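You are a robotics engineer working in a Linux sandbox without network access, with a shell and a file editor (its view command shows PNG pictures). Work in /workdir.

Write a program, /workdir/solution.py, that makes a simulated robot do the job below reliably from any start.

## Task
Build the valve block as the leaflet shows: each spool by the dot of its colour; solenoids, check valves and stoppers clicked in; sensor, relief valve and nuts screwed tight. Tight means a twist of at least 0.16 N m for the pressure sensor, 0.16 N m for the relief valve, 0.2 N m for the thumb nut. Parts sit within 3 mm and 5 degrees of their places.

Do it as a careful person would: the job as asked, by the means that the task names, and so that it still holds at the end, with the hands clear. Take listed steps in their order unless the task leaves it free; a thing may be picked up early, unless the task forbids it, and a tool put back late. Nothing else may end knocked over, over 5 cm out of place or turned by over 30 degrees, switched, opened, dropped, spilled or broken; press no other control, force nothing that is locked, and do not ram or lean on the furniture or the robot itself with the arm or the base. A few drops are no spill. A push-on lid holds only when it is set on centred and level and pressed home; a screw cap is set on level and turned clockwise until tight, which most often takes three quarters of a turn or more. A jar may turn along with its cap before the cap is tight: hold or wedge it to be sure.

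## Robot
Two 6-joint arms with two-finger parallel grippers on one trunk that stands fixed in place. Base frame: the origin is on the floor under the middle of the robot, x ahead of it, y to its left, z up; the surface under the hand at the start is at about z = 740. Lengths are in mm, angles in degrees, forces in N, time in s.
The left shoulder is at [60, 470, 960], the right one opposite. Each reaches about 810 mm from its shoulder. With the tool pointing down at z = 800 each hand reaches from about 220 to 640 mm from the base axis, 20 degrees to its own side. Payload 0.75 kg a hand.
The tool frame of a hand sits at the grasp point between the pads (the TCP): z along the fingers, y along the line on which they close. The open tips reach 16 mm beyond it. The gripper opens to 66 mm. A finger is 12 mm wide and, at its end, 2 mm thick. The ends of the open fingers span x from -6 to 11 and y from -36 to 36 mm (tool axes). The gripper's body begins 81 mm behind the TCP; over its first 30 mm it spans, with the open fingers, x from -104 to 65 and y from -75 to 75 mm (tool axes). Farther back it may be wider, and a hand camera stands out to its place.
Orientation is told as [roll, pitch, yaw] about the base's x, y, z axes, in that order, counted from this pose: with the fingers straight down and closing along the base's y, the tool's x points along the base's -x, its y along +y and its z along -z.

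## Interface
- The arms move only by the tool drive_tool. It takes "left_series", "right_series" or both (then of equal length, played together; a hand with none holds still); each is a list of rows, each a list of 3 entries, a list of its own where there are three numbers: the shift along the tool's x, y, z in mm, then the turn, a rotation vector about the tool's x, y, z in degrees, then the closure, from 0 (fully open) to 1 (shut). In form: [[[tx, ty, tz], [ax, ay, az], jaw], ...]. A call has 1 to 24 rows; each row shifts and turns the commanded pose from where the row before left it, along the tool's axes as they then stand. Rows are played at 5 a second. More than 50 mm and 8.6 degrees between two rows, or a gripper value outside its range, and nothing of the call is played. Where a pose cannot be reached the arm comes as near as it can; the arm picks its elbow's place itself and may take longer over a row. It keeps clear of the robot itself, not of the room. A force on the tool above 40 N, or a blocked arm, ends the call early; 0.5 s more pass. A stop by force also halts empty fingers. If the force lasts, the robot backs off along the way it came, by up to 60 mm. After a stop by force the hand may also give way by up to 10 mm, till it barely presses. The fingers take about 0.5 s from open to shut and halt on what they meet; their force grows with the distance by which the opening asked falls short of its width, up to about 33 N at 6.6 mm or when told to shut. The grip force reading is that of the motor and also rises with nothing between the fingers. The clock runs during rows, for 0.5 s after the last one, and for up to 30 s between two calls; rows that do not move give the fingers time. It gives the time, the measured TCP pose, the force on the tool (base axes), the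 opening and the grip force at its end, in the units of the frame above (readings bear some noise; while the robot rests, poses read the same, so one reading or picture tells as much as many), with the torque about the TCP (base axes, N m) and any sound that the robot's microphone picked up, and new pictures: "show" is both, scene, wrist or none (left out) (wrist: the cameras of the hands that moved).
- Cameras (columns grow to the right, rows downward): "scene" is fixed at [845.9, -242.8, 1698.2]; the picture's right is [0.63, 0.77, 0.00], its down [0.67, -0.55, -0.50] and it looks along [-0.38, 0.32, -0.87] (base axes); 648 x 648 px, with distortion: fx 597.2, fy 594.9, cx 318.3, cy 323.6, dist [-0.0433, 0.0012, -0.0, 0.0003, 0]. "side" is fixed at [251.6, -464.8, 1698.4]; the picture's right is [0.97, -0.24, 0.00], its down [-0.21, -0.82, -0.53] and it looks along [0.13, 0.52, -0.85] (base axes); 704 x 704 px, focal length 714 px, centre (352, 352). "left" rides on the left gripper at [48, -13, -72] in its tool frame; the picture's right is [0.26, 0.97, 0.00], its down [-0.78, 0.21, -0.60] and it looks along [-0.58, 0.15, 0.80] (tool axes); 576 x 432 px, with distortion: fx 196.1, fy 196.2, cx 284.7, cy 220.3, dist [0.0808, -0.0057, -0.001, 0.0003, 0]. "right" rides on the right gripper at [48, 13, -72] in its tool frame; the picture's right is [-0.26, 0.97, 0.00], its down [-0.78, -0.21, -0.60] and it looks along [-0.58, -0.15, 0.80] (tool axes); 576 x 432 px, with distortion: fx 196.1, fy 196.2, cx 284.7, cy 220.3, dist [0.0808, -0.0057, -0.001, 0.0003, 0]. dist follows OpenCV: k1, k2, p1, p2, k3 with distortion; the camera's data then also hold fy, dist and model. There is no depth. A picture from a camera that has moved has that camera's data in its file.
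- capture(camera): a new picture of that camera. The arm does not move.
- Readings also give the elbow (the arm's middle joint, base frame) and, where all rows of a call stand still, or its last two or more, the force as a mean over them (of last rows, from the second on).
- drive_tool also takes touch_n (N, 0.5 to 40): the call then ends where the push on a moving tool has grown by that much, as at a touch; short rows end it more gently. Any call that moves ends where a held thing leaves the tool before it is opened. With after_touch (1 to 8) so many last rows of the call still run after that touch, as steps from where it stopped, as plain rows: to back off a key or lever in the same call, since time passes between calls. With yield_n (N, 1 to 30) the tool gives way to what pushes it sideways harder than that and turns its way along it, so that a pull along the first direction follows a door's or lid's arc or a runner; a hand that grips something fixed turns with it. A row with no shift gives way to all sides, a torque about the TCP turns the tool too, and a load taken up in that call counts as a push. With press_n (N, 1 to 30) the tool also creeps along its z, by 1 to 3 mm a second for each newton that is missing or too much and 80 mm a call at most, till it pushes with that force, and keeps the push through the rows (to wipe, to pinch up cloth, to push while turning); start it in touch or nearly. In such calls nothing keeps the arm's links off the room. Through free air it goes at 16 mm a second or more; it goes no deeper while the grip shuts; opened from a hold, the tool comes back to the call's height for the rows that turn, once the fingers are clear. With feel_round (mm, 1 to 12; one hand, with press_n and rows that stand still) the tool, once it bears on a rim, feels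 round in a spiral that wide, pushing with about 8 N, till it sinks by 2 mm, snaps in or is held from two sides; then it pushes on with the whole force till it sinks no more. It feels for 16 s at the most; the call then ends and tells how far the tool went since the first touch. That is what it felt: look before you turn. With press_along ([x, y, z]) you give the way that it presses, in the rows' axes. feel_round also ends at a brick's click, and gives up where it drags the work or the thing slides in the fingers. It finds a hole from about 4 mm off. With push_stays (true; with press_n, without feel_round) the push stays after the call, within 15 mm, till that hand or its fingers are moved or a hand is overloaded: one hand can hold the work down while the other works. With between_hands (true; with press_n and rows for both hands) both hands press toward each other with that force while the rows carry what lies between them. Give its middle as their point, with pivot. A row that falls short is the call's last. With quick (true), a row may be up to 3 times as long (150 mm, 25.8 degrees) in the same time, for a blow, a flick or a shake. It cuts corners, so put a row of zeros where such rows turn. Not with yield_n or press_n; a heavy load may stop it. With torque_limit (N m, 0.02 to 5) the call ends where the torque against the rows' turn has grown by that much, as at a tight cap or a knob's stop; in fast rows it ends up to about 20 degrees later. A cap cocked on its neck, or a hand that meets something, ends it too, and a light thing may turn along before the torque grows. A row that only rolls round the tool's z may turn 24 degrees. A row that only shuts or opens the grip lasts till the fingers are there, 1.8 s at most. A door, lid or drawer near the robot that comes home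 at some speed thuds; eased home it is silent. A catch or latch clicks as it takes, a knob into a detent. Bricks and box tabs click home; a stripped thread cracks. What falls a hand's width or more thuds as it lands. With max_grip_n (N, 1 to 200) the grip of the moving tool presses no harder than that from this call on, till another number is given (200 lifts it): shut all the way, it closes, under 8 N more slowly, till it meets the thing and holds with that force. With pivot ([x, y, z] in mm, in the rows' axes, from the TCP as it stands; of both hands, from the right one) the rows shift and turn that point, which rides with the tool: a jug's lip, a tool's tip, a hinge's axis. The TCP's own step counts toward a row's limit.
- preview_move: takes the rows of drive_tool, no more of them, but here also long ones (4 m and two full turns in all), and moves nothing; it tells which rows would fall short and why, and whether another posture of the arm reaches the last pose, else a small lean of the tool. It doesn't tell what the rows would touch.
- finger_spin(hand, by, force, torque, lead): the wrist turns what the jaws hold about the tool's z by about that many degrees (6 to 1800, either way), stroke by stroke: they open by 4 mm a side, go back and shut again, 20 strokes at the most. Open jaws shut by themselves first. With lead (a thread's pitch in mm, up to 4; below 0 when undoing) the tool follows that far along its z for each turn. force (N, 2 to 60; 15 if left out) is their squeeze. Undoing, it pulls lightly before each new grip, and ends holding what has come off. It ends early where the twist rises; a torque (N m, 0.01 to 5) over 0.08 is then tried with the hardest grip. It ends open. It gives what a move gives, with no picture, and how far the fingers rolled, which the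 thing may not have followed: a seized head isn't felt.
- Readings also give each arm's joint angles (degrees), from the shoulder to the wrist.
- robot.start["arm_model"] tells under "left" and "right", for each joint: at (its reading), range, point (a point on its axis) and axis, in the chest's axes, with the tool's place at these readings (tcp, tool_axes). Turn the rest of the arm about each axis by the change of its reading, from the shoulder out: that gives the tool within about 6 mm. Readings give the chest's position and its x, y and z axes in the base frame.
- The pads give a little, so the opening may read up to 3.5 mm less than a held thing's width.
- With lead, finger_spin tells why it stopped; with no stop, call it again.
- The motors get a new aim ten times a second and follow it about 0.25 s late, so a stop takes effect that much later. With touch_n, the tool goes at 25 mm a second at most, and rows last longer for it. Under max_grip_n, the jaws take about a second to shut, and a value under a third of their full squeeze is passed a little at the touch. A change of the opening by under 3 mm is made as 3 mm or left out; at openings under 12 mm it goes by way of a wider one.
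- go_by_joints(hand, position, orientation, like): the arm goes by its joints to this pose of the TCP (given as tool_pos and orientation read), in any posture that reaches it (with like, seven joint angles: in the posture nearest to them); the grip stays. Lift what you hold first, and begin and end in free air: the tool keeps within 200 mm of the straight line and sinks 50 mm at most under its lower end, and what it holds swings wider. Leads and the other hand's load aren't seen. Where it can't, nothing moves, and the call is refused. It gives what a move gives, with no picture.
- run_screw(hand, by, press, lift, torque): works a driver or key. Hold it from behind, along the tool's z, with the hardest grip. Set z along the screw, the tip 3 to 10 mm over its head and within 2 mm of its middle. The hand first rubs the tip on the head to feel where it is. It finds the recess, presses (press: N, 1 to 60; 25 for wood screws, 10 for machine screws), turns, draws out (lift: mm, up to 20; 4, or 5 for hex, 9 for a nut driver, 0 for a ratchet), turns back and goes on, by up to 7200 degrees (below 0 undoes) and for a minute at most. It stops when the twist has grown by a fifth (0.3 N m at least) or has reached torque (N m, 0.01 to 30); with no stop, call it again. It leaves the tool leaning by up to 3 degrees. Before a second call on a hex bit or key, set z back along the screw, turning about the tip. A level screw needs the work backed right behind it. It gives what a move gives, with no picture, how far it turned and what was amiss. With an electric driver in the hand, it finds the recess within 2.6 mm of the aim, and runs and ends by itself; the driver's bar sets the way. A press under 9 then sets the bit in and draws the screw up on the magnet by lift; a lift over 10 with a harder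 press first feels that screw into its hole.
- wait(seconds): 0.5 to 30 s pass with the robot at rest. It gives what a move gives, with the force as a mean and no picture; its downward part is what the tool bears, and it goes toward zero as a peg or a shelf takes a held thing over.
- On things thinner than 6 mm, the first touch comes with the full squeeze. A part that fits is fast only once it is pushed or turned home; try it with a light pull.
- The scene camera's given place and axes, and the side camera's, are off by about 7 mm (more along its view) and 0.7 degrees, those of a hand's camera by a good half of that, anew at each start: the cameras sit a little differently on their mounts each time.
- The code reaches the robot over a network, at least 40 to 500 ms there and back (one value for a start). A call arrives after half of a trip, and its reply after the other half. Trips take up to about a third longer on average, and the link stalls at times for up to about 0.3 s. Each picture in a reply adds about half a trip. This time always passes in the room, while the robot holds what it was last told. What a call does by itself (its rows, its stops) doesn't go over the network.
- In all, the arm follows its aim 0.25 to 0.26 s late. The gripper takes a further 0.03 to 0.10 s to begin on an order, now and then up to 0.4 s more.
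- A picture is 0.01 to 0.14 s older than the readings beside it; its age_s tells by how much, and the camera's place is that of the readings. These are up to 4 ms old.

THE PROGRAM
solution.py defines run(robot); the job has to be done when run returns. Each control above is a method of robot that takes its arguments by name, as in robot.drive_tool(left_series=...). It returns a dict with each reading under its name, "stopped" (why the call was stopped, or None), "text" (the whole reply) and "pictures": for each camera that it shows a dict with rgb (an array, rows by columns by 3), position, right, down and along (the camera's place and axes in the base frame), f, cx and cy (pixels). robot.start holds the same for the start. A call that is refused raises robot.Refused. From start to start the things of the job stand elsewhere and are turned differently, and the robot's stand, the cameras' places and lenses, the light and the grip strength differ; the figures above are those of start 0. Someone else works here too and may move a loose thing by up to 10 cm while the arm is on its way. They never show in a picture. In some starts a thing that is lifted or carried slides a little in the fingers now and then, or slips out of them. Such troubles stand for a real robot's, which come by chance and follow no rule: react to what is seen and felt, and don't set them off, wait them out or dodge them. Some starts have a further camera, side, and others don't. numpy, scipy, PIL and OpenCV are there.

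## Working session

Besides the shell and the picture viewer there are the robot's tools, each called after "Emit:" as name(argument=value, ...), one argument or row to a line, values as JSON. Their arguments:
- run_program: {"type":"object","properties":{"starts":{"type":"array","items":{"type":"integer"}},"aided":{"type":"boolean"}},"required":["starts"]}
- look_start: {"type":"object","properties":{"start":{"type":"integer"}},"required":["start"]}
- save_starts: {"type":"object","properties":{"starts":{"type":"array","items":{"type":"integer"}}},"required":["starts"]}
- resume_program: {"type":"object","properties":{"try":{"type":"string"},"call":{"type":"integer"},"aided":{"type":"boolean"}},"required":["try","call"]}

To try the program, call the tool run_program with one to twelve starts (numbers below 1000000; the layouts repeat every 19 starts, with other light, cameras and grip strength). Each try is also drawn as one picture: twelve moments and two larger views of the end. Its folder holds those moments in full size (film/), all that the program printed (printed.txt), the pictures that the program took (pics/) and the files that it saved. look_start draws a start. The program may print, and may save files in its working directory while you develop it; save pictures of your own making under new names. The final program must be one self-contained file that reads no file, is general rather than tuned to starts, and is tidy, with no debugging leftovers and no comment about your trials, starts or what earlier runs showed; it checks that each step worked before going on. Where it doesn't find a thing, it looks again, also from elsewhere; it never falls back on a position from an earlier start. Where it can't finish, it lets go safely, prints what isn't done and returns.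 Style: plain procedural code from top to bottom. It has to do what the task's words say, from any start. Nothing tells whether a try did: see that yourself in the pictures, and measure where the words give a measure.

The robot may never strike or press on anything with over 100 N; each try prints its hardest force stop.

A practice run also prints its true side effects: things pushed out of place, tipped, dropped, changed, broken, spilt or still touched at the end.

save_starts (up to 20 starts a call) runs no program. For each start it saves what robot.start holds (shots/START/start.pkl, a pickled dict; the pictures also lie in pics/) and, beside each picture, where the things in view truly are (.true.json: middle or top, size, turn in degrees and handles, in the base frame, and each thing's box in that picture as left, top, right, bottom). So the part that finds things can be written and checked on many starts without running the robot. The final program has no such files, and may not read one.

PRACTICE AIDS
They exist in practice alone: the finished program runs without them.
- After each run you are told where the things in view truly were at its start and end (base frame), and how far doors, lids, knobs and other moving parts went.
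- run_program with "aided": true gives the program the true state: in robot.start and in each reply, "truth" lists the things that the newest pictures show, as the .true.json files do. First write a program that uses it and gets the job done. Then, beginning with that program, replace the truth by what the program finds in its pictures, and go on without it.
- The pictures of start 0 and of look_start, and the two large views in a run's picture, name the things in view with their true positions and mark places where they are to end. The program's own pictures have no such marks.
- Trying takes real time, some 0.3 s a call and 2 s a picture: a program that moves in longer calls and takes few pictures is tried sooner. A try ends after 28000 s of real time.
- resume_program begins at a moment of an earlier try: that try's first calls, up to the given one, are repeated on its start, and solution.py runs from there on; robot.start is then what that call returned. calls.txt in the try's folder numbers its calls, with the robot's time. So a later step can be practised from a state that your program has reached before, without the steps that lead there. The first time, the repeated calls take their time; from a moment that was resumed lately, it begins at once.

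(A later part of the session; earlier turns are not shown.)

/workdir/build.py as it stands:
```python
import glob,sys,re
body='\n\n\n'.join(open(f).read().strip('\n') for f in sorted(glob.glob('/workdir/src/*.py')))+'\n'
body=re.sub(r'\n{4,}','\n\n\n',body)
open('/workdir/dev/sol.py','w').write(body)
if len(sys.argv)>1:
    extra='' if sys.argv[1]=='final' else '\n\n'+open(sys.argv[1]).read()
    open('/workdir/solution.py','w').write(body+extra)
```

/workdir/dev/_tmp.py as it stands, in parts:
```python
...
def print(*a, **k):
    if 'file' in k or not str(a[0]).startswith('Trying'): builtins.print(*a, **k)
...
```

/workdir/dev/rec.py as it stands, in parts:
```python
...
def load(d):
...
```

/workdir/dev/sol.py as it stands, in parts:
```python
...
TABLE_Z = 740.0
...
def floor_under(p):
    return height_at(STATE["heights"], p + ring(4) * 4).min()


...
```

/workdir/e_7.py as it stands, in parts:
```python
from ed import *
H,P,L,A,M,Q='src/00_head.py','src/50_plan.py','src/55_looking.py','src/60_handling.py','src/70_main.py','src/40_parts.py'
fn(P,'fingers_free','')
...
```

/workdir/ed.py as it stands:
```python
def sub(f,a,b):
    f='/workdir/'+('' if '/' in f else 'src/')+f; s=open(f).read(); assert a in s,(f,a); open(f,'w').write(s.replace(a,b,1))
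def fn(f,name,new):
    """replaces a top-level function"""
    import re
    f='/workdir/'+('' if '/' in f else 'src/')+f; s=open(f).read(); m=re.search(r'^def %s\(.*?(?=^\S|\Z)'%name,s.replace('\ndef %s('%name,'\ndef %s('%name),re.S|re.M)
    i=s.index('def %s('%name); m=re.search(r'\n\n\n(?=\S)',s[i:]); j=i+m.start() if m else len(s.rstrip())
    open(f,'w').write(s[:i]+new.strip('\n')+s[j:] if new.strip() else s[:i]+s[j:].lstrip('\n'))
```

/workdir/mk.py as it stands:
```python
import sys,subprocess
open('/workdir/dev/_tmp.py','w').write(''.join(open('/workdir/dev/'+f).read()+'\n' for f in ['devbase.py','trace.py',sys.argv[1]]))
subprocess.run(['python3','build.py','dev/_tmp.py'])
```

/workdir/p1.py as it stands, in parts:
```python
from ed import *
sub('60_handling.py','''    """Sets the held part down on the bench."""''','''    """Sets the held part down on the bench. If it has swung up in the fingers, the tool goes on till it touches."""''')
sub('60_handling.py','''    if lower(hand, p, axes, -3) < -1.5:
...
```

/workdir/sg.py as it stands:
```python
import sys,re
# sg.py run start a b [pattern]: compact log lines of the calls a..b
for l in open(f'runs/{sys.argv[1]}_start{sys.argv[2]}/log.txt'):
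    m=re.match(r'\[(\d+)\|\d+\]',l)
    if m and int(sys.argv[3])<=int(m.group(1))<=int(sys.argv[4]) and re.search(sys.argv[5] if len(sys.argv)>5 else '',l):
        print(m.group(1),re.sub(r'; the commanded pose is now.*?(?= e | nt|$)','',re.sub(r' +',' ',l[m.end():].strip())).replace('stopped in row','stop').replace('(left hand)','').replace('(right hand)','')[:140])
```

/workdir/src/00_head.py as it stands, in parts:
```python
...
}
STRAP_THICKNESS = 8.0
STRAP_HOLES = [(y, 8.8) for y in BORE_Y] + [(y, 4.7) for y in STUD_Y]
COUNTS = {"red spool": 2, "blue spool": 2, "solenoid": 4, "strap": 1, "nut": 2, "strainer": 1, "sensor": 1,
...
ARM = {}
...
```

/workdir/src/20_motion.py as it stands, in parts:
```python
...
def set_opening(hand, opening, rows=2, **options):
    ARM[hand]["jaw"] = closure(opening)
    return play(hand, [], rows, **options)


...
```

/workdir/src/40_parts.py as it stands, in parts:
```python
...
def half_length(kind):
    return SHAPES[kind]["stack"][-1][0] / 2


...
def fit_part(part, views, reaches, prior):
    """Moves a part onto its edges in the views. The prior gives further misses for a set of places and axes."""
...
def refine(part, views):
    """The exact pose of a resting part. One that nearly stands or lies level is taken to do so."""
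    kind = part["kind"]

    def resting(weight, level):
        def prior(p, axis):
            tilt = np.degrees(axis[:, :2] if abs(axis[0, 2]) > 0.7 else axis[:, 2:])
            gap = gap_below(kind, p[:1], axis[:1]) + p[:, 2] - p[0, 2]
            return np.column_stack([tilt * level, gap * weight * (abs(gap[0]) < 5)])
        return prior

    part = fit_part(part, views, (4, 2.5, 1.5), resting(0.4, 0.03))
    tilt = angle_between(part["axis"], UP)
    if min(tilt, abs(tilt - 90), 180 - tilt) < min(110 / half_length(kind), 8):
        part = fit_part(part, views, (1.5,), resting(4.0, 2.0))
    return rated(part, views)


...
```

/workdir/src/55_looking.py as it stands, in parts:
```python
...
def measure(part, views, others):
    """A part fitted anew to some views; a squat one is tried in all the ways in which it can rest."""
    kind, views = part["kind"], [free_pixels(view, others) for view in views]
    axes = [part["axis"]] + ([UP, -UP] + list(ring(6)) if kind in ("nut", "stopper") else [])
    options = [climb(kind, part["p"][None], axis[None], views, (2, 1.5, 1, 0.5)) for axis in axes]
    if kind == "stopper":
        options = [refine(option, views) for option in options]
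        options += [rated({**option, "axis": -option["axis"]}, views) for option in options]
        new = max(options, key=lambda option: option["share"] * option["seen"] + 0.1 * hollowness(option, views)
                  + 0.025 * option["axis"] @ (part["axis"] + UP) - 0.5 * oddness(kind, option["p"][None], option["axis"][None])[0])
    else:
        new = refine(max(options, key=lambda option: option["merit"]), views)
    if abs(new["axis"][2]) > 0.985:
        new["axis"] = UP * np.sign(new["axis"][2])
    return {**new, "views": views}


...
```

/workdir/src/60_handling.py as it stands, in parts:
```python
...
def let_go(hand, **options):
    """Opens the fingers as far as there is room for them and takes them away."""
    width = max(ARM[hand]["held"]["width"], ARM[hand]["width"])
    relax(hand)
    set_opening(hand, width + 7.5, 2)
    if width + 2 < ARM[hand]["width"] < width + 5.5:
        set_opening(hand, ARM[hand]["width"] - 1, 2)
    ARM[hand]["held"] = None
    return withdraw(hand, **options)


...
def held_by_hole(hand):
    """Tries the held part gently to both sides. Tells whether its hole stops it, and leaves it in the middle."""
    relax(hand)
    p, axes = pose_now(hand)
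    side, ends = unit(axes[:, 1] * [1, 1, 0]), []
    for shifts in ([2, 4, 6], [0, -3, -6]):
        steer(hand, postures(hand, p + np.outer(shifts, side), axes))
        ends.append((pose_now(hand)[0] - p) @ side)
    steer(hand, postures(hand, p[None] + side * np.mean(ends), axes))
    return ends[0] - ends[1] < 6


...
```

```bash
cd /workdir && cat src/50_plan.py; cat t99.py
```

```text
# ---------------------------------------------------------------- planning the grasps

CRAMPED = np.array([np.inf, 8.0, 4.5, 2.2, 0.8, 0.0, 0.0, 0.0])
HOVER = 45.0
REGRASP_COST = 9.0


def firm_grip(kind, height, depth, axis):
    """A part's middle in the tool frame and the width at which the fingers meet it, when it is gripped at about some height.

    The grip moves along the part till no finger's edge bears on a step, which would squeeze it out. Gives how far it moved, too.
    """
    p = np.array([3.5, 0, depth]) - (height - half_length(kind)) * axis
    if kind == "strap":
        return p, 2 * stack(kind)[2][0], 0
    face = np.array([(x, 0, z) for z in np.arange(16, -30, -1.5)
                     for x in np.linspace(*(np.interp(z, FINGER[:, 0], FINGER[:, k]) for k in (1, 2)), 9)]) - p
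    low, high, radii, _ = stack(kind)
    along, shifts = (face @ axis)[:, None], np.arange(-9, 9.1, 0.5)[:, None, None]
    room = (radii ** 2 - (face ** 2).sum(1, keepdims=True) + along ** 2) * (along + shifts > low) * (along + shifts < high)
    widths = 2 * np.sqrt(np.maximum(room.max((1, 2)), 0))
    firm = (ndimage.maximum_filter1d(widths, 11) - ndimage.minimum_filter1d(widths, 11) < 2.5) & (ndimage.minimum_filter1d(widths, 19) > 0)
    moved = np.where(firm & (np.abs(shifts.ravel()) < 4.6), np.abs(shifts.ravel() - 0.1), 12 + np.abs(shifts.ravel()))
    k = moved.argmin()
    return p - shifts[k, 0] * axis, widths[k], moved[k]


def grasps(kind):
    """The ways to hold a part, in the tool frame. The usual ones grip it where it can be fitted from."""
    key = ("grasps", kind)
    if key not in STATE:
        rows, (depth, *heights) = [], GRIPS[kind]
        for height in heights:
            for less, play in ((0, 9.0), (3 * (depth < 9), 6.5), (12 - depth, 6.5)):
                for axis in about(1, -np.arange(-180, 180, 7.5)) @ -UP:
                    p, width, moved = firm_grip(kind, height, depth + less, axis)
                    usual = height == heights[0] and depth + less < 12 or kind == "strap"
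                    cost = 0.3 * less + (play < 9) + 2 * (height != heights[0]) + 3 * (depth + less >= 12) + 0.5 * max(moved - 1, 0)
                    rows.append((p, axis, [0, 1, 0], depth + less, width, width + play, cost, usual))
        length = 2 * half_length(kind)
        for side, lean, depth, x in product((1, -1) if length < 60 else (), (0, 10, -10), (7, 9.5, 11.5), (0, 2, 3.5, 5, 7)):
            cost = 4 + abs(x - 3.5) + 3 * (depth > 10) + abs(lean) / 5
            rows.append(([x, 0, depth], about(0, lean)[:, 1] * side, [1, 0, 0], depth, length, length + 8 + abs(lean) / 10, cost, False))
        STATE[key] = dict(zip(("p", "axis", "across", "depth", "width", "opening", "cost", "usual"), map(np.array, zip(*rows))))
    return STATE[key]


def grasp(kind, index):
    return {"kind": kind, "index": index, **{name: column[index] for name, column in grasps(kind).items()}}


def tool_for(held, p, axis, line):
    """The tool pose that puts a held part at a place and along an axis, with the grasp's cross line along a given line."""
    line = unit(line - axis * (line * axis).sum(-1, keepdims=True))
    axes = (np.stack([axis + 0 * line, line, cross(axis + 0 * line, line)], -1)
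            @ np.stack([held["axis"], held["across"], cross(held["axis"], held["across"])], -2))
    return p - apply(axes, held["p"]), axes


def way_in(axes):
    """The steepest line along which the open fingers pass by what lies between them."""
    return unit(UP - axes[..., 1] * axes[..., 2:, 1])


def cross_lines(kind, axis, exact):
    """The lines square to a part's axis along which it may be gripped."""
    rolls = np.arange(0, 360, 7.5 if exact else 20)
    if abs(axis[2]) < 0.7:
        rolls = np.add.outer([0.0, 180.0], np.arange(-50, 51, 10) if exact else [-20, 0, 20]).ravel()
    rolls = np.radians([0, 180] if kind == "strap" else rolls)
    u, v = square_to(axis)
    return np.outer(np.cos(rolls), u) + np.outer(np.sin(rolls), v)


def tool_cost(hand, p, axes, rise, opening, maps, floor):
    """How awkward tool poses are that are reached from above: infinite where they can't be had."""
    q = posture(hand, p, axes)
    good = np.nonzero(slack(hand, q) > 0)[0]
    room = np.full(len(q), -1.0)
    room[good] = np.minimum(slack(hand, q[good]), slack(hand, posture(hand, p[good] + way_in(axes[good]) * rise, axes[good])))
    cost = np.where(room > 0, np.maximum(14 - room, 0) / 5 + np.maximum(25 - q[:, 4], 0) / 8 + np.abs(q[:, 3]) / 70 + np.abs(q[:, 5]) / 250
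                    + (angle_between(axes[:, :, 2], -UP) / 35) ** 2 + np.abs(axes[:, 2, 1]) * 6, np.inf)
    good = np.nonzero(room > 0)[0]
    if maps is not None and len(good):
        fingers = (finger_points(0) + opening[good, None, None, None] * np.array([[[0, 0.5, 0]], [[0, -0.5, 0]]])).reshape(len(good), -1, 3)
        fingers = (p[good, None] + fingers @ back(axes[good])).astype(np.float32)
        free = (fingers[..., 2] > height_at(maps[..., 0], fingers) - 0.8).all(1)
        cost[good[~free]], good, fingers = np.inf, good[free], fingers[free]
        if len(good):
            fingers[..., 2] = np.maximum(fingers[..., 2], floor + 9.5)
            body = arm_clearance(hand, maps, q[good], np.zeros((0, 3)))
            margin = np.minimum(np.maximum(clearance(maps, fingers), 0), np.where(body < 8, body * 0.6, body))
            cost[good] += CRAMPED[np.searchsorted(MARGINS, margin, side="right")]
    return cost


def loosened(held, axis, slip):
    """Grasps in which the closing fingers are to swing a part round by some degrees and to shift it by some mm, and its axis then."""
    swing, shift = slip
    return ({**held, "p": held["p"] + [0, shift, 0], "opening": held["opening"] + 0.7 * abs(swing) + 2 * abs(shift)},
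            about(2, swing) @ axis)


def floor_under(p):
    return height_at(STATE["heights"], p + ring(4) * 4).min()


def grasp_costs(kind, places, axis, wanted, maps=None, rise=HOVER, slip=(0, 0), path=False):
    """For a part at some places, or along a path of them: the cost of each wanted grasp by each hand, and its cross line."""
    table, axis = loosened(grasps(kind), axis, slip)
    lines, wanted = cross_lines(kind, axis, maps is not None), wanted & (table["opening"] <= FULL_OPENING)
    shift, axes = tool_for({name: table[name][:, None] for name in ("p", "axis", "across")}, np.zeros(3), axis, lines[None])
    tips = places[:, 2].max() + shift[..., 2] + (axes[..., 2, :] @ finger_points(0)[0, :2].T).min(-1)
    kept = np.nonzero((axes[..., 2, 2] < -0.5) & (np.abs(axes[..., 2, 1]) < 0.6) & (tips > TABLE_Z - 1) & wanted[:, None])
    p, axes = (places[:, None] + shift[kept]).reshape(-1, 3), np.tile(axes[kept], (len(places), 1, 1))
    opening = np.tile(table["opening"][kept[0]], len(places))
    costs = np.full((len(places), 2) + shift.shape[:2], np.inf, np.float32)
    floor = floor_under(places[0])
    for k, hand in enumerate(SIDE):
        costs[:, k][:, kept[0], kept[1]] = tool_cost(hand, p, axes, rise, opening, maps, floor).reshape(len(places), -1)
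    costs = costs.max(0) if path else costs
    return costs.min(-1) + table["cost"] / 2, lines[costs.argmin(-1)]


def pick_costs(part, maps, freedom):
    """For each hand and grasp: the cost of taking a part up, the cross line, and the slip as the fingers close."""
    kind, table = part["kind"], grasps(part["kind"])
    slips = [(0, 0)]
    if freedom > 2 and kind != "strap":
        slips += [(0, 7), (0, -7), (0, 14), (0, -14), (0, 21), (0, -21)]
        if abs(part["axis"][2]) < 0.4:
            slips += [(swing * a, shift * b) for swing, shift in ((7, 0), (15, 0), (30, 0), (43, 0), (15, 9), (30, 4))
                      for a in (1, -1) for b in (1, -1)]
    slips = np.array(list(dict.fromkeys(slips)))
    middle = (np.abs(((table["p"] - [3.5, 0, 9]) * table["axis"]).sum(1)) < 14) & (table["axis"][:, 1] == 0)
    costs, lines = (np.concatenate(column) for column in zip(*(
        grasp_costs(kind, part["p"][None], part["axis"], (table["usual"] | (freedom > 1)) & (middle | (abs(slip[0]) < 10)), maps, slip=slip)
        for slip in slips)))
    costs = costs + (np.abs(slips) @ [0.11, 0.25] + 2 * slips.any(1))[:, None, None]
    best = costs.argmin(0)
    return costs.min(0) + part.get("failed", 0), np.take_along_axis(lines, best[None, ..., None], 0)[0], slips[best]


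def seat(kind, x, y):
    """A part as it is to sit in the block."""
    half = STRAP_THICKNESS / 2 if kind == "strap" else half_length(kind)
    axis = about(2, STATE["fixture"]["block"][3])[:, 1] if kind == "strap" else UP
    return {"kind": kind, "p": on_fixture("block", [x, y, FITS[kind][2] + half]), "axis": axis}


def raised_to(seat, height):
    """The middle of a part that stands over its seat with its lower end at some height over the block's top."""
    return seat["p"] + UP * (height - FITS[seat["kind"]][2])


def seat_costs(seat, maps):
    kind, (meets, let_go, _) = seat["kind"], FITS[seat["kind"]]
    costs, lines = grasp_costs(kind, raised_to(seat, let_go)[None], seat["axis"], grasps(kind)["usual"], maps, max(meets, 0) - let_go + 28)
    return costs[0] + STATE["failed"].get(kind, 0), lines[0]


def blame(hand, held):
    """Further costs for a grasp that failed and for those like it."""
    alike = angle_between(grasps(held["kind"])["axis"], held["axis"]) < 20
    return 1 + 3.0 * np.outer([other == hand for other in SIDE], alike)


def free_places(kind, maps, near):
    """Places on the mat with room for a part and the fingers, the nearest to a point first."""
    low, high = STATE["bench"]
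    xs, ys = np.arange(low[0] + 55, STATE["fixture"]["block"][0] + 60, 14), np.arange(low[1] + 55, high[1] - 55, 14)
    grid = np.stack(np.meshgrid(xs, ys, [TABLE_Z]), -1).reshape(-1, 3)
    around = np.vstack([ring(8) * 12, ring(16) * (half_length(kind) + 10)]) + UP * 9.5
    grid = grid[clearance(maps, grid[:, None] + around) >= MARGINS[-1]]
    places = np.zeros((0, 3))
    for place in grid[np.argsort(np.linalg.norm(grid[:, :2] - near[:2], axis=1))]:
        if len(places) < 40 and np.linalg.norm(places - place, axis=1).min(initial=99) > 50:
            places = np.vstack([places, place])
    return places


def on_its_head(part):
    return bool(part["axis"][2] < -0.9)


def stations(part, maps, near, wanted):
    """Poses in which a part can be put down to be gripped anew, with a first guess at the costs of the grasps there."""
    kind = part["kind"]
    places, poses, costs = free_places(kind, maps, near), [], [np.zeros((0, 2, len(wanted)))]
    for axis in [UP] * (kind != "check valve") + [-UP] * on_its_head(part) + list(ring(12)) if len(places) else []:
        middles = places + UP * (half_length(kind) if axis[2] else stack(kind)[2].max())
        poses += [{"kind": kind, "p": p, "axis": axis} for p in middles]
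        costs.append(grasp_costs(kind, middles, axis, wanted)[0] + 1.5)
    return poses, np.concatenate(costs)


def plan_move(part, seats, freedom, to_seat=True, holder=None):
    """The next move of a part toward one of some seats. Freedom 1 allows ways over the table, 2 any grasp, 3 slips."""
    kind, maps, usual = part["kind"], obstacles(part), grasps(part["kind"])["usual"]
    if holder is None:
        source, source_lines, slips = pick_costs(part, maps, freedom)
    else:
        source, source_lines, slips = np.full((2, len(usual)), np.inf), np.zeros((2, len(usual), 3)), np.zeros((2, len(usual), 2))
        source[list(SIDE).index(holder), ARM[holder]["held"]["index"]] = 0
    ends, onward = list(seats), np.zeros(len(seats))
    costs, lines = (list(column) for column in zip(*(seat_costs(seat, maps) for seat in seats)))
    costs, wanted = np.array(costs), usual | (source.min(0) < source.min() + 4) | on_its_head(part)
    if freedom and kind != "strap" and np.isfinite(source).any():
        poses, guessed = stations(part, obstacles(), (part["p"] + seats[0]["p"]) / 2, wanted)
        ends, lines, costs = ends + poses, lines + [None] * len(poses), np.concatenate([costs, guessed])
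        onward = np.append(onward, np.full(len(poses), np.inf))
    barred = np.where((np.arange(len(ends)) < len(seats))[:, None, None] & (slips.any(-1) | (not to_seat)), np.inf, 0)
    for _ in range(40):
        rests = [onward]
        for _ in range(2):
            holding = (costs + rests[-1][:, None, None]).min(0)
            rests.append(np.minimum(onward, (costs + holding).min((1, 2)) + REGRASP_COST))
        chain, start = [], source + barred
        for rest in rests[::-1]:
            options = start + costs + rest[:, None, None]
            chain.append((options.min(),) + np.unravel_index(options.argmin(), options.shape))
            start = costs[chain[-1][1]]
            if chain[-1][1] < len(seats):
                break
        vague = [end for _, end, _, _ in chain if lines[end] is None]
        if not vague or not np.isfinite(chain[0][0]):
            break
        for end in vague:
            costs[end], lines[end] = (a[0] for a in grasp_costs(kind, ends[end]["p"][None], ends[end]["axis"], wanted, maps))
    total, end, hand, index = chain[0]
    if not np.isfinite(total) or lines[end] is None:
        return {"cost": np.inf}
    return {"cost": total, "part": part, "hand": list(SIDE)[hand], "grasp": index, "slip": slips[hand, index], "end": ends[end],
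            "to seat": end < len(seats), "line": source_lines[hand, index], "end line": lines[end][hand, index]}


def best_move(parts, seats):
    """The best move of any of some parts; more freedom is taken only where the moves without it are awkward."""
    best = {"cost": np.inf}
    for freedom, enough in enumerate((REGRASP_COST + 6, REGRASP_COST + 14, REGRASP_COST + 20, np.inf)):
        best = min([best] + [plan_move(part, seats, freedom) for part in parts], key=lambda move: move["cost"])
        if best["cost"] < enough:
            break
    return best


def push_goals(part):
    """Straight pushes after which a part could be taken up, as cost, direction and length, the best first.

    A lying part rolls square to its axis or slides along it.
    """
    maps, goals, lengths = obstacles(part), [], np.arange(22.0, 130, 12)
    hull = np.maximum(hull_points(part)[::3], [0, -np.inf, TABLE_Z + 5])
    ways = about(2, np.arange(0, 360, 90.0)) @ unit(part["axis"] * [1, 1, 0]) if abs(part["axis"][2]) < 0.7 else ring(12)
    for way in ways:
        costs = []
        for length in lengths:
            if clearance(maps, hull + way * length) >= 0 and length == lengths[len(costs)]:
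                costs.append(min(pick_costs({**part, "p": part["p"] + way * length, "failed": 0}, maps, 2)[0].min(), 30))
        goals += [(np.mean(costs[max(k - 1, 0):k + 2]) + lengths[k] / 30 + 4 * abs(way @ part["axis"]), way, lengths[k])
                  for k in range(len(costs)) if costs[k] < 30]
    return sorted(goals, key=lambda goal: goal[0])


def plan_push(part):
    """The best move in which a long part, held by its upper end, pushes a part to where it can be taken up."""
    maps, best = obstacles(part), {"cost": np.inf}
    pushers = [other for other in but(STATE["loose"], part) if 20 < half_length(other["kind"]) < 40]
    sources = [pick_costs(other, obstacles(other), 2) for other in pushers]
    axes = [UP] + [unit(UP + 0.6 * unit((shoulder - part["p"]) * [1, 1, 0])) for shoulder in STATE["shoulder"].values()]
    for gain, way, length in push_goals(part)[:30]:
        for kind, axis in product(sorted({other["kind"] for other in pushers}), axes) if gain + 6 < best["cost"] else ():
            radius, table = stack(kind)[2][0], grasps(kind)
            near = radius + 1 - ((hull_points(part) - part["p"]) @ way).min()
            path = part["p"] * [1, 1, 0] + np.outer(np.linspace(-near - 7, length - near, 5), way)
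            path += UP * (TABLE_Z + 4 + radius * np.hypot(*axis[:2]))
            if clearance(maps, path[:, None] + ring(8) * radius).min() < MARGINS[1]:
                continue
            path += axis * half_length(kind)
            costs, lines = grasp_costs(kind, path, axis, ((GRIP_POINT - table["p"]) * table["axis"]).sum(1) > 4, maps, path=True)
            for other, (source, source_lines, slips) in zip(pushers, sources):
                if other["kind"] == kind and gain + (source + costs).min() < best["cost"]:
                    at = np.unravel_index((source + costs).argmin(), costs.shape)
                    best = {"cost": gain + source[at] + costs[at], "part": other, "hand": list(SIDE)[at[0]], "grasp": at[1],
                            "slip": slips[at], "line": source_lines[at], "pushed": part, "shift": way * length,
                            "path": path[[0, -1]], "end axis": axis, "end line": lines[at]}
    return best
import sys,re; sys.path.insert(0,'dev')
from off import *
from multiprocessing import Pool
KIND=sys.argv[1]
def job(d):
    rows=[]; L=open(d+'/log.txt').read().split('\n')
    for i,l in enumerate(L):
        m=re.match(r'\[(\d+)\|\d+\] +review \[(\d)\] <(\D+) (-?\d+),(-?\d+),(\d+) t(\d+)',l)
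        m2=m and m.group(3)==KIND and re.search(r'measure <(\D+) (-?\d+),(-?\d+),(\d+) t(\d+) y(-?\d+) ',L[i+1])
        if m and m2 and 60<int(m2.group(5))<120 and m2.group(1)==m.group(3):
            t,y=np.radians([int(m2.group(5)),int(m2.group(6))])
            nxt=next((x for x in L[i:i+12] if 'take_up' in x),'')
            rows.append((int(m.group(1)),np.array(m2.group(2,3,4),float),np.array([np.sin(t)*np.cos(y),np.sin(t)*np.sin(y),np.cos(t)]),m2.group(5),'seat' in nxt))
    if not rows: return []
    pics=[int(re.match(r'\[(\d+)',l).group(1)) for l in L if 'PIC' in l and re.search(r'\] +\. [lr]',l)]
    pairs={r[0]:[k for k in pics if k<=r[0]][-2:] for r in rows}
    V,LL=session(d,sorted({k for v in pairs.values() for k in v})); out=[]
    for n,p,ax,t,seat_ in rows:
        views=best_views([v for v in V if v['n'] in pairs[n] and v['camera'] in SIDE],p,2)
        if len(views)<2: continue
        others=[q for q in views[-1]['note'].get('loose',[])+views[-1]['note'].get('fitted',[]) if np.linalg.norm(q['p']-p)>12]
        views=[free_pixels(v,others) for v in views]
        part=fit_part(loose_part(KIND,p,ax),views,(4,2.5,1.5,1.5),lambda p,a: np.zeros((len(p),1)))
        def rest(w,lv):
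            def prior(p,axis):
                gap=gap_below(KIND,p[:1],axis[:1])+p[:,2]-p[0,2]
                return np.column_stack([(np.degrees(axis[:,2:])-5)*lv,gap*w*(abs(gap[0])<5)])
            return prior
        a=fit_part(loose_part(KIND,p,ax),views,(4,2.5,1.5),rest(.4,.03))
        res=[a]+[fit_part(a,views,(1.5,),rest(4,lv)) for lv in (.03,.3,.6,1,2)]
        if seat_: out.append((d[5:],n,res[2]['p'],np.array([angle_between(q['axis'],UP) for q in [part]+res]).round(1),t,seat_))
    return out
R=sum(Pool(2).map(job,sorted(glob.glob('runs/02[5-9]_*')+glob.glob('runs/03[123]_*'))),[])
for x in R: print(x[0],x[1],x[2],x[3],x[4],x[5])
```

```bash
cd /workdir && cat > /tmp/e1.py <<'EOF'
from ed import *
sub('00_head.py','''STRAP_THICKNESS = 8.0
''','''LYING_SLOPE = {"relief valve": 5.0}  # degrees by which a lying part's upper end is raised, more or less
STRAP_THICKNESS = 8.0
''')
sub('40_parts.py','''    kind = part["kind"]

    def resting(weight, level):
        def prior(p, axis):
            tilt = np.degrees(axis[:, :2] if abs(axis[0, 2]) > 0.7 else axis[:, 2:])
''','''    kind, slope = part["kind"], LYING_SLOPE.get(part["kind"], 0.0)

    def resting(weight, level):
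        def prior(p, axis):
            tilt = np.degrees(axis[:, :2]) if abs(axis[0, 2]) > 0.7 else np.degrees(axis[:, 2:]) - slope
''')
sub('40_parts.py','''    if min(tilt, abs(tilt - 90), 180 - tilt) < min(110 / half_length(kind), 8):
''','''    if slope and abs(tilt + slope - 90) < 8:
        part = fit_part(part, views, (1.5,), resting(4.0, 0.4))
    elif min(tilt, abs(tilt - 90), 180 - tilt) < min(110 / half_length(kind), 8):
''')
sub('60_handling.py','return ends[0] - ends[1] < 6','return ends[0] - ends[1] < 4.5')
sub('60_handling.py','''    if width + 2 < ARM[hand]["width"] < width + 5.5:
        set_opening(hand, ARM[hand]["width"] - 1, 2)
''','''    if ARM[hand]["width"] < width + 5.5:
        set_opening(hand, max(ARM[hand]["width"] - 1, width + 1), 2)
''')
EOF
cp /tmp/e1.py ./e_tmp.py && python3 e_tmp.py && rm e_tmp.py; cat src/20_motion.py; cat t96.py; ls runs | tail -30
```

```text
# ---------------------------------------------------------------- moving

LIFTS = np.array([0, 1.5, 3, 4.5, 6, 8, 10, 13, 16, 20, 25, 30, 36])


class Trouble(Exception):
    """A step did not go as planned."""


def take_readings(reply):
    for hand, arm in ARM.items():
        if hand + "_joint angles" not in reply:
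            continue
        read = np.delete(np.array(reply[hand + "_joint angles"], float), 2)
        roll, pitch, yaw = reply[hand + "_orientation"]
        axes = about(2, yaw) @ about(1, pitch) @ about(0, roll) @ TOOL_DOWN
        solved = posture(hand, np.array(reply[hand + "_tool_pos"], float), axes)
        arm["read"] = (read + solved) / 2 if np.abs(solved - read).max() < 0.4 else read
        arm["width"] = float(reply[hand + "_width"])
        arm["force"] = np.array(reply[hand + "_wrist_force"], float)
        arm["torque"] = np.array(reply[hand + "_wrist_torque"], float)
    STATE["time"] = reply.get("time", STATE.get("time", 0.0))
    if any(word in str(reply.get("heard")) for word in ("snap", "click")):
        STATE["click"] = STATE["time"]
    return reply


def call(control, **arguments):
    try:
        return take_readings(getattr(STATE["robot"], control)(**arguments))
    except STATE["robot"].Refused as refusal:
        raise Trouble("the robot refused a call: %s" % refusal)


def joints_now(hand):
    return ARM[hand]["read"] + ARM[hand]["error"][:6]


def pose_now(hand):
    return tool_pose(hand, joints_now(hand))


def closure(opening):
    return float(np.clip(1 - opening / FULL_OPENING, 0, 1))


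def still_rows(hand, count):
    return [[[0.0, 0.0, 0.0], [0.0, 0.0, 0.0], ARM[hand]["jaw"]]] * count


def rows_through(hand, orders, pace):
    """Rows that lead the commanded pose through joint orders. They are rounded as the robot rounds them."""
    rows, last = [], ARM[hand]["order"]
    p, axes = tool_pose(hand, last)
    for order in orders:
        share = np.linspace(0, 1, 25)
        places, frames_on_way = tool_pose(hand, last + share[:, None] * (order - last))
        steps = np.maximum(np.linalg.norm(np.diff(places, axis=0), axis=1) / 46,
                           np.linalg.norm(turn_vector(back(frames_on_way[:-1]) @ frames_on_way[1:]), axis=1) / 7.9) / pace
        gone = np.append(0, np.cumsum(steps + 1e-9))
        share = np.interp(np.linspace(0, gone[-1], int(gone[-1]) + 2)[1:], gone, share)
        for place, frame in zip(*tool_pose(hand, last + share[:, None] * (order - last))):
            shift, twist = (axes.T @ (place - p)).round(1), turn_vector(axes.T @ frame).round(2)
            rows.append([shift.tolist(), twist.tolist(), ARM[hand]["jaw"]])
            p, axes = p + axes @ shift, axes @ turn(twist)
        last = order
    exact = posture(hand, p, axes)
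    ARM[hand]["order"] = exact if np.abs(exact - last).max() < 0.5 else last.copy()
    return rows


def off_course(hand):
    """Whether the robot may have changed its commanded pose by itself, as it does at its force limit."""
    arm, force = ARM[hand], np.linalg.norm(ARM[hand]["force"])
    ordered, read = tool_pose(hand, np.array([arm["order"] + sag(hand, joints_now(hand)), arm["read"]]))[0]
    return force > 37 or np.linalg.norm(ordered - read) > 25 + 2.5 * force


def play(hand, orders, rest=0, show="none", pause=0, **options):
    """Drives through joint orders, with some rows at rest before and after them. Ends at the first stop."""
    rows = still_rows(hand, pause) + rows_through(hand, orders, 3 if options.get("quick") else 1) + still_rows(hand, rest)
    for first in range(0, len(rows), 24):
        last = first + 24 >= len(rows)
        reply = call("drive_tool", **{hand + "_series": rows[first:first + 24]}, show=show if last else "none", **options)
        if reply["stopped"] or "short by" in reply["text"] or last and off_course(hand):
            set_order(hand)
            return {**reply, "stopped": reply["stopped"] or "off course"}
    return reply


def set_order(hand):
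    """Orders the arm outright to where it is, so that the commanded pose is known again."""
    order = ARM[hand]["read"] - sag(hand, joints_now(hand))
    for order in (order, np.clip(order, JOINT_LOW + 1, JOINT_HIGH - 1), ARM[hand]["read"]):
        p, axes = tool_pose(hand, order)
        p, angles = p.round(1), Rotation.from_matrix(axes @ TOOL_DOWN).as_euler("xyz", degrees=True).round(1)
        exact = posture(hand, p, Rotation.from_euler("xyz", angles, degrees=True).as_matrix() @ TOOL_DOWN)
        try:
            call("go_by_joints", hand=hand, position=p.tolist(), orientation=angles.tolist(), like=np.insert(order, 2, 0).tolist())
        except Trouble:
            continue
        ARM[hand]["order"] = exact if np.abs(exact - order).max() < 1 else order
        break
    ARM[hand].update(aim=joints_now(hand), way=np.zeros(6))


def set_opening(hand, opening, rows=2, **options):
    ARM[hand]["jaw"] = closure(opening)
    return play(hand, [], rows, **options)


def levers(hand, q):
    """Metres by which the elbow, the wrist and the hand's end (over the wrist) sink for a turn of each joint by one radian."""
    elbow, wrist, p, _ = (a[..., 2] for a in arm_points(hand, q + np.vstack([np.zeros(6), np.eye(6) * 0.01])))
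    heights = np.stack([elbow, wrist, p - wrist], 1)
    return (heights[0] - heights[1:]) / np.radians(0.01) / 1000


def sag(hand, q, push=0.0):
    """How far the joints stand from their orders under the arm's weight, while the fingertips push down with so many newtons."""
    lever = levers(hand, q)
    return (SAG * lever).sum(1) - COMPLIANCE * push * (lever @ [0, 1, 1.045])


def steer(hand, path, rest=0, push=0.0, **options):
    """Follows postures. Each joint's order makes up for its sag and runs ahead by what friction holds it back."""
    arm, orders = ARM[hand], []
    arm["way"] = arm["way"] * (np.abs(np.array(path) - arm["aim"]).max(0) > 0.06)
    for q, force in zip(path, np.broadcast_to(push, len(path))):
        moves = ((q - arm["aim"]) * arm["way"] > 0) | (np.abs(q - arm["aim"]) > 0.06)
        arm["way"] = np.where(moves, np.sign(q - arm["aim"]), arm["way"])
        arm["aim"] = np.where(moves, q, arm["aim"])
        friction = arm["friction"] + SAG_FRICTION * np.abs(sag(hand, q))
        orders.append(arm["aim"] - arm["error"][:6] - sag(hand, q, force) + arm["way"] * friction - arm["trim"])
    return play(hand, orders, rest, **options)


def relax(hand, **options):
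    """Takes the strain off the arm where it stands."""
    ARM[hand].update(aim=joints_now(hand), way=np.zeros(6), trim=np.zeros(6))
    return steer(hand, [joints_now(hand)], **options)


def postures(hand, p, axes):
    path = posture(hand, p, axes)
    if np.isnan(path).any():
        raise Trouble("the way leads out of reach")
    return path


def home_in(hand, p, axes, point, tolerance, above=UP):
    """Comes down to a tool pose with every joint under way, up to three times, till a point of the tool hits its place."""
    arm, heights = ARM[hand], np.array([16.0, 8.5, 3.5, 1.0, 0.0])
    path = postures(hand, p + above * heights[:, None], axes)
    way = np.where(path[-1] - path[-3] < -1e-3, -1.0, 1.0)
    path -= way * np.maximum([0.7, 0.7, 0.7, 1.2, 1.2, 1.2] - (path[-1] - path[0]) * way, 0) * heights[:, None] / heights[0]
    for attempt, gain in enumerate((0.9, 0.6, 0.0)):
        steer(hand, path[[2, 0, 0, 1, 2, 3, 4] if attempt else [0, 0, 1, 2, 3, 4]])
        now, off = pose_now(hand), np.clip(joints_now(hand) - arm["aim"], -0.8, 0.8)
        if attempt == 0:
            arm["friction"] = np.clip(arm["friction"] - 0.1 * off * way, FRICTION - 0.15, FRICTION + 0.2)
        if np.linalg.norm((now[0] + now[1] @ point - p - axes @ point) * [1, 1, 0.3]) < tolerance * (1 + 0.3 * attempt):
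            break
        arm["trim"] = arm["trim"] + gain * off


def held_points(hand):
    held = ARM[hand]["held"]
    return np.zeros((0, 3)) if held is None else hull_points(held)[::4]


def route(hand, goal, maps):
    """The corners of a way to a posture. The shoulder lifts the arm as far as it takes to pass over everything in the maps."""
    start = joints_now(hand)
    opening = max(ARM[hand]["width"], FULL_OPENING * (1 - ARM[hand]["jaw"]))
    extra = np.vstack([finger_points(opening)[:, ::3].reshape(-1, 3), held_points(hand)])
    line = np.linspace(start, goal, int(np.abs(goal - start).max() / 2.5) + 5)[:, None]
    q = np.maximum(line - np.outer(LIFTS, [0, 1, 0, 0, 0, 0]), np.minimum(line, JOINT_LOW + 3))
    places = tool_pose(hand, q)[0]
    from_ends = np.minimum(*(np.linalg.norm(places - end, axis=2) for end in places[[0, -1], 0]))
    drooping = q + np.minimum(from_ends / 35, 1.8)[..., None] * [0, 1, 0, 0, 0, 0]
    room = arm_clearance(hand, maps, drooping.reshape(-1, 6), extra).reshape(len(q), -1)
    levels = np.where(room < 0, -99, np.minimum(room - np.minimum(0.5 * from_ends, MARGINS[-1]), 0)).argmax(1)
    levels, corners = ndimage.maximum_filter1d(levels, 3), [0]
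    for k in range(len(q) - 1):
        if k == corners[-1]:
            slopes = (LIFTS[levels[k + 1:]] - LIFTS[levels[k]]) / np.arange(1, len(q) - k)
            corners.append(len(q) - 1 - slopes[::-1].argmax())
    return [q[k, levels[k]] for k in corners if levels[k]] + [goal]


def travel(hand, goal, maps, rest=0, show="none"):
    """Goes to a posture through free air."""
    ARM[hand]["trim"] = np.zeros(6)
    reply = steer(hand, route(hand, goal, maps), rest, show=show)
    if reply["stopped"] == "off course":
        reply = steer(hand, route(hand, goal, maps), rest, show=show)
    if reply["stopped"]:
        ARM[hand]["barred"] += [goal] * (ARM[hand]["held"] is None)
        withdraw(hand, 30)
        raise Trouble("the arm was stopped on its way: " + str(reply["stopped"]))
    return reply


import sys,re; sys.path.insert(0,'dev')
from off import *
from multiprocessing import Pool
def job(d):
    rows=[]; L=open(d+'/log.txt').read().split('\n')
    for i,l in enumerate(L):
        m=re.match(r'\[(\d+)\|\d+\] +review \[(\d)\] <(\D+) (-?\d+),(-?\d+),(\d+) t(\d+)',l)
        m2=m and re.search(r'measure <(\D+) (-?\d+),(-?\d+),(\d+) t(\d+) y(-?\d+) .*> \d (nt|e \S+ t(\d+))',L[i+1])
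        if m and m2 and int(m2.group(5))<25 and m2.group(1)==m.group(3): rows.append((int(m.group(1)),m.group(3),np.array(m2.group(2,3,4),float),m2.group(8)))
    pics=[int(re.match(r'\[(\d+)',l).group(1)) for l in L if 'PIC' in l and re.search(r'\] +\. [lr]',l)]
    pairs={n:[k for k in pics if k<=n][-2:] for n,_,_,_ in rows}
    V,LL=session(d,sorted({k for v in pairs.values() for k in v})); out=[]
    for n,kind,p,tt in rows:
        views=[v for v in V if v['n'] in pairs[n] and v['camera'] in SIDE]
        views=best_views(views,p,2)
        if len(views)<2: continue
        others=[q for q in views[-1]['note'].get('loose',[])+views[-1]['note'].get('fitted',[]) if np.linalg.norm(q['p']-p)>12]
        views=[free_pixels(v,others) for v in views]
        part=climb(kind,p[None],UP[None],views,(2,1.5,1,.5)); part=refine(part,views)
        out.append((d[5:],n,kind,p,float(angle_between(part['axis'],UP)),tt,part['share']))
    return out
R=sum(Pool(2).map(job,sorted(glob.glob('runs/029_*')+glob.glob('runs/03[123]_*')+glob.glob('runs/027_start51')+glob.glob('runs/028_*'))),[])
for kind in COUNTS:
    r=[x for x in R if x[2]==kind]
    if r:
        print(kind,len(r),np.percentile([x[4] for x in r],[50,75,90,100]))
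        for x in r:
            if x[4]>1.5: print('    ',x[0],x[1],x[3],'tilt %.1f'%x[4],'true',x[5],'%.2f'%x[6])
029_start93
030_start100
030_start101
030_start102
030_start103
030_start104
030_start105
030_start106
030_start107
030_start108
030_start109
030_start110
030_start111
031_start111
032_start111
032_start84
032_start85
032_start87
033_start207
033_start88
033_start89
033_start90
033_start91
033_start92
033_start94
033_start95
033_start96
033_start97
033_start98
033_start99
```

```bash
cd /workdir && python3 mk.py e0.py >/dev/null; python3 build.py; sed -e "s/for kind in COUNTS:/for kind in ['relief valve']:/" -e "s/if x\[4\]>1.5:/if True:/" -e "s/if m and m2 and int/if m and m2 and m.group(3)=='relief valve' and int/" -e "s/glob.glob('runs\/029_\*')/glob.glob('runs\/02[4-69]_*')/" t96.py > t100.py && timeout 550 python3 t100.py; python3 sg.py 033 89 0 99999 'relief' | head -40
```

```text
relief valve 46 [ 0.23  0.38  5.87 11.07]
     025_start19 477 [ 525. -148.  774.] tilt 3.9 true None 0.65
     025_start20 468 [ 574. -207.  774.] tilt 0.1 true 0 0.67
     025_start21 467 [ 521. -348.  770.] tilt 0.1 true None 0.59
     025_start22 481 [578. -94. 775.] tilt 0.2 true None 0.66
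     025_start26 37 [ 577. -298.  770.] tilt 0.1 true 0 0.66
     025_start26 61 [ 413. -599.  769.] tilt 0.3 true 0 0.64
     025_start26 503 [ 555. -658.  769.] tilt 0.3 true 0 0.60
     025_start29 496 [ 527. -448.  773.] tilt 0.1 true None 0.64
     025_start37 452 [515. -46. 769.] tilt 0.4 true None 0.63
     026_start38 487 [ 524. -149.  774.] tilt 0.3 true None 0.66
     026_start39 470 [ 575. -206.  774.] tilt 0.1 true None 0.67
     026_start40 432 [ 520. -348.  771.] tilt 0.2 true None 0.63
     026_start41 478 [579. -94. 775.] tilt 0.3 true None 0.66
     026_start45 39 [ 577. -297.  771.] tilt 0.2 true None 0.67
     026_start45 561 [ 428. -606.  769.] tilt 0.3 true None 0.64
     026_start46 490 [ 521. -151.  775.] tilt 4.4 true None 0.60
     026_start46 504 [ 520. -152.  775.] tilt 0.2 true None 0.65
     026_start48 554 [ 527. -450.  773.] tilt 5.3 true None 0.60
     026_start49 529 [ 516. -155.  775.] tilt 0.4 true None 0.64
     027_start51 391 [ 459. -384.  772.] tilt 11.1 true None 0.66
     027_start51 394 [ 454. -378.  771.] tilt 5.5 true None 0.64
     027_start51 462 [ 424. -296.  805.] tilt 0.0 true None -0.81
     028_start51 486 [ 455. -381.  772.] tilt 0.1 true 0 0.64
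     028_start67 549 [ 526. -448.  773.] tilt 0.0 true None 0.65
     029_start75 519 [514. -47. 769.] tilt 0.4 true None 0.62
     029_start76 533 [ 524. -149.  775.] tilt 0.3 true None 0.66
     029_start77 530 [ 574. -205.  774.] tilt 0.1 true None 0.68
     029_start78 488 [ 520. -348.  771.] tilt 0.2 true None 0.62
     029_start79 532 [578. -93. 775.] tilt 0.1 true None 0.66
     029_start83 42 [ 577. -298.  771.] tilt 0.1 true None 0.66
     029_start83 65 [ 330. -243.  769.] tilt 0.2 true None 0.68
     029_start83 581 [ 331. -243.  769.] tilt 4.2 true None 0.65
     029_start86 524 [ 527. -447.  772.] tilt 0.1 true None 0.65
     032_start111 602 [ 519. -351.  773.] tilt 0.2 true None 0.63
     032_start84 623 [ 521. -151.  774.] tilt 0.1 true None 0.68
     032_start87 577 [ 517. -154.  775.] tilt 0.3 true None 0.66
     033_start88 475 [ 516. -150.  775.] tilt 0.2 true None 0.67
     033_start89 455 [ 459. -385.  773.] tilt 8.2 true None 0.68
     033_start89 457 [ 458. -384.  773.] tilt 6.4 true None 0.66
     033_start91 483 [421. -80. 815.] tilt 11.1 true None -0.99
     033_start92 574 [ 521. -353.  774.] tilt 6.2 true None 0.60
     033_start94 501 [514. -46. 771.] tilt 0.3 true None 0.60
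     033_start95 519 [ 524. -149.  775.] tilt 0.2 true None 0.68
     033_start96 495 [ 574. -205.  774.] tilt 0.1 true None 0.67
     033_start97 470 [ 520. -348.  771.] tilt 0.1 true None 0.62
     033_start98 496 [578. -95. 775.] tilt 0.2 true None 0.63
35 loose <relief valve 457,-379,772 t0 y0 sh0.62>
452 do_step [<relief valve 416,-289,806 t0 y0>]
452 best_move [<relief valve 457,-379,772 t0 y0 sh0.62>] [<relief valve 416,-289,806 t0 y0>]
452 = best_move <right relief valve 457,-379,772 b0 cost 0/0 -> seat 416,-289,806>
452 look_before <right relief valve 457,-379,772 b0 cost 0/0 -> seat 416,-289,806>
455 review [2] <relief valve 457,-379,772 t0 y0 sh0.62>
455 measure <relief valve 459,-385,773 t11 y131 sh0.66 sn0.97> 2 nt
455 best_move [<relief valve 459,-385,773 t11 y131 sh0.66>] [<relief valve 416,-289,806 t0 y0>]
455 = best_move <right relief valve 459,-385,773 b7 cost 0/1 -> seat 416,-289,806>
455 look_before <right relief valve 459,-385,773 b7 cost 0/1 -> seat 416,-289,806>
457 review [2] <relief valve 459,-385,773 t11 y131 sh0.66>
457 measure <relief valve 458,-384,773 t0 y0 sh0.67 sn0.96> 2 nt
457 take_up <right relief valve 458,-384,773 b7 cost 0/1 -> seat 416,-289,806>
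461 put_in right <relief valve 416,-289,806 t0 y0> 0.0,1.0,0.0
462 lead_in right relief valve 420.4,-288.8,851.9
462 find_hole right relief valve 420.4,-288.8,851.9
501 TROUBLE the relief valve did not go in
501 put_down right <relief valve 341,-18,769 t0 y0> -0.9,0.5,0.0
509 best_move [<relief valve 341,-18,769 t0 y0 sh0.60>] [<relief valve 416,-289,806 t0 y0>]
509 = best_move <right relief valve 341,-18,769 b-15 cost 0/1 -> seat 416,-289,806>
509 look_before <right relief valve 341,-18,769 b-15 cost 0/1 -> seat 416,-289,806>
512 review [2] <relief valve 341,-18,769 t0 y0 sh0.60>
512 measure <relief valve 335,-23,764 t35 y26 sh-0.20 sn1.13> 2 nt
512 measure <relief valve 334,-28,754 t90 y63 sh0.59 sn1.01> 2 nt
512 best_move [<relief valve 334,-28,754 t90 y63 sh0.59>] [<relief valve 416,-289,806 t0 y0>]
512 = best_move <right relief valve 334,-28,754 b-90 cost 0/15 -> table 327,-606,754>
512 look_before <right relief valve 334,-28,754 b-90 cost 0/15 -> table 327,-606,754>
515 review [2] <relief valve 334,-28,754 t90 y63 sh0.59>
515 measure <relief valve 333,-27,753 t85 y62 sh0.60 sn1.00> 2 nt
515 take_up <right relief valve 333,-27,753 b-90 cost 0/15 -> table 327,-606,754>
519 put_down right <relief valve 327,-606,754 t90 y-30> 0.5,0.9,-0.0
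525 best_move [<relief valve 327,-606,754 t90 y-30 sh0.60>] [<relief valve 416,-289,806 t0 y0>]
525 = best_move <right relief valve 327,-606,754 b-45 cost 0/5 -> seat 416,-289,806>
525 look_before <right relief valve 327,-606,754 b-45 cost 0/5 -> seat 416,-289,806>
528 review [2] <relief valve 327,-606,754 t90 y-30 sh0.60>
528 measure <relief valve 325,-607,753 t90 y-27 sh0.67 sn1.03> 2 nt
528 take_up <right relief valve 325,-607,753 b-45 cost 0/5 -> seat 416,-289,806>
532 put_in right <relief valve 416,-289,806 t0 y0> 0.9,0.4,0.0
533 lead_in right relief valve 415.0,-287.1,853.8
533 find_hole right relief valve 415.0,-287.1,853.8
```

```bash
cd /workdir && ls runs/033_start89/pics | grep -E '^4(5[3-9]|6[0-3])' ; ls shots | head -30; python3 - <<'EOF'
import json,glob
for s in (13,0,1,2,3,10,18):
    f=sorted(glob.glob('shots/%d/pics/*scene*.true.json'%s)+glob.glob('shots/%d/*scene*.true.json'%s))
    if not f: continue
    t=json.load(open(f[0]))
    items=t if isinstance(t,list) else t.get('things',t)
    for it in (items if isinstance(items,list) else items.items()):
        if 'relief' in str(it) or 'tray' in str(it): print(s,str(it)[:300])
EOF
```

```text
456_right.json
456_right.png
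0
1
10
11
12
13
14
15
16
17
18
2
3
4
5
6
7
8
9
```

```bash
cd /workdir && ls shots/13 shots/13/pics; f=$(ls shots/13/pics/*.true.json | head -1); python3 - <<'EOF'
import json,glob
for s in (13,0,1,2,3,10,18):
    for f in sorted(glob.glob('shots/%d/pics/*.true.json'%s)):
        if 'scene' not in f: continue
        t=json.load(open(f))
        items=t if isinstance(t,list) else t.get('things',t)
        for it in (items if isinstance(items,list) else items.items()):
            if 'relief' in str(it) or 'tray' in str(it): print(s,str(it)[:300])
EOF
ls runs/033_start89/pics | sed -n '60,140p' | tr '\n' ' '
```

```text
shots/13:
pics
start.pkl

shots/13/pics:
000_left.json
000_left.png
000_left.true.json
000_right.json
000_right.png
000_right.true.json
000_scene.json
000_scene.png
000_scene.true.json
000_side.json
000_side.png
000_side.true.json
051_left.png 055_right.json 055_right.png 056_right.json 056_right.png 063_right.json 063_right.png 075_right.json 075_right.png 077_right.json 077_right.png 079_right.json 079_right.png 084_right.json 084_right.png 098_right.json 098_right.png 100_right.json 100_right.png 101_right.json 101_right.png 108_right.json 108_right.png 122_right.json 122_right.png 125_left.json 125_left.png 127_left.json 127_left.png 132_left.json 132_left.png 141_right.json 141_right.png 142_right.json 142_right.png 149_right.json 149_right.png 161_right.json 161_right.png 164_left.json 164_left.png 165_left.json 165_left.png 170_right.json 170_right.png 171_right.json 171_right.png 179_right.json 179_right.png 189_right.json 189_right.png 193_left.json 193_left.png 194_left.json 194_left.png 201_left.json 201_left.png 210_left.json 210_left.png 213_right.json 213_right.png 215_right.json 215_right.png 217_right.json 217_right.png 226_right.json 226_right.png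 237_right.json 237_right.png 240_left.json 240_left.png 241_left.json 241_left.png 247_left.json 247_left.png 255_right.json 255_right.png 256_right.json 256_right.png 262_right.json 262_right.png 
```

View /workdir/runs/033_start89/pics/456_right.png

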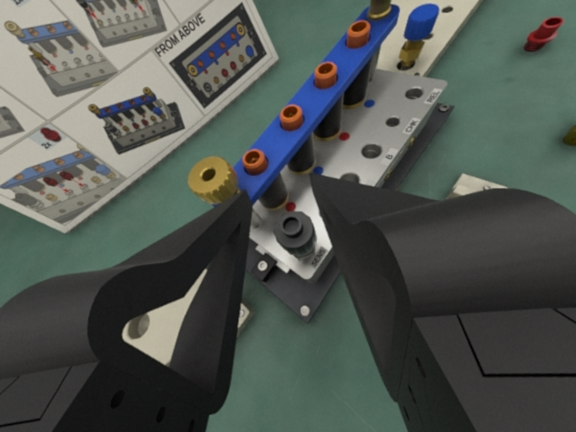

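```bash
cd /workdir && cat > e_tmp.py <<'EOF'
from ed import *
sub('55_looking.py','''    if abs(new["axis"][2]) > 0.985:
        new["axis"]''','''    may_lean = kind == "relief valve" and floor_under(new["p"]) > TABLE_Z + 14  # its thin stem has play in a pocket
    if abs(new["axis"][2]) > 0.985 and not may_lean:
        new["axis"]''')
EOF
python3 e_tmp.py && rm e_tmp.py && python3 build.py && python3 mk.py e0.py && cat e0.py | head -30
```

```text
cat: e0.py: No such file or directory
```

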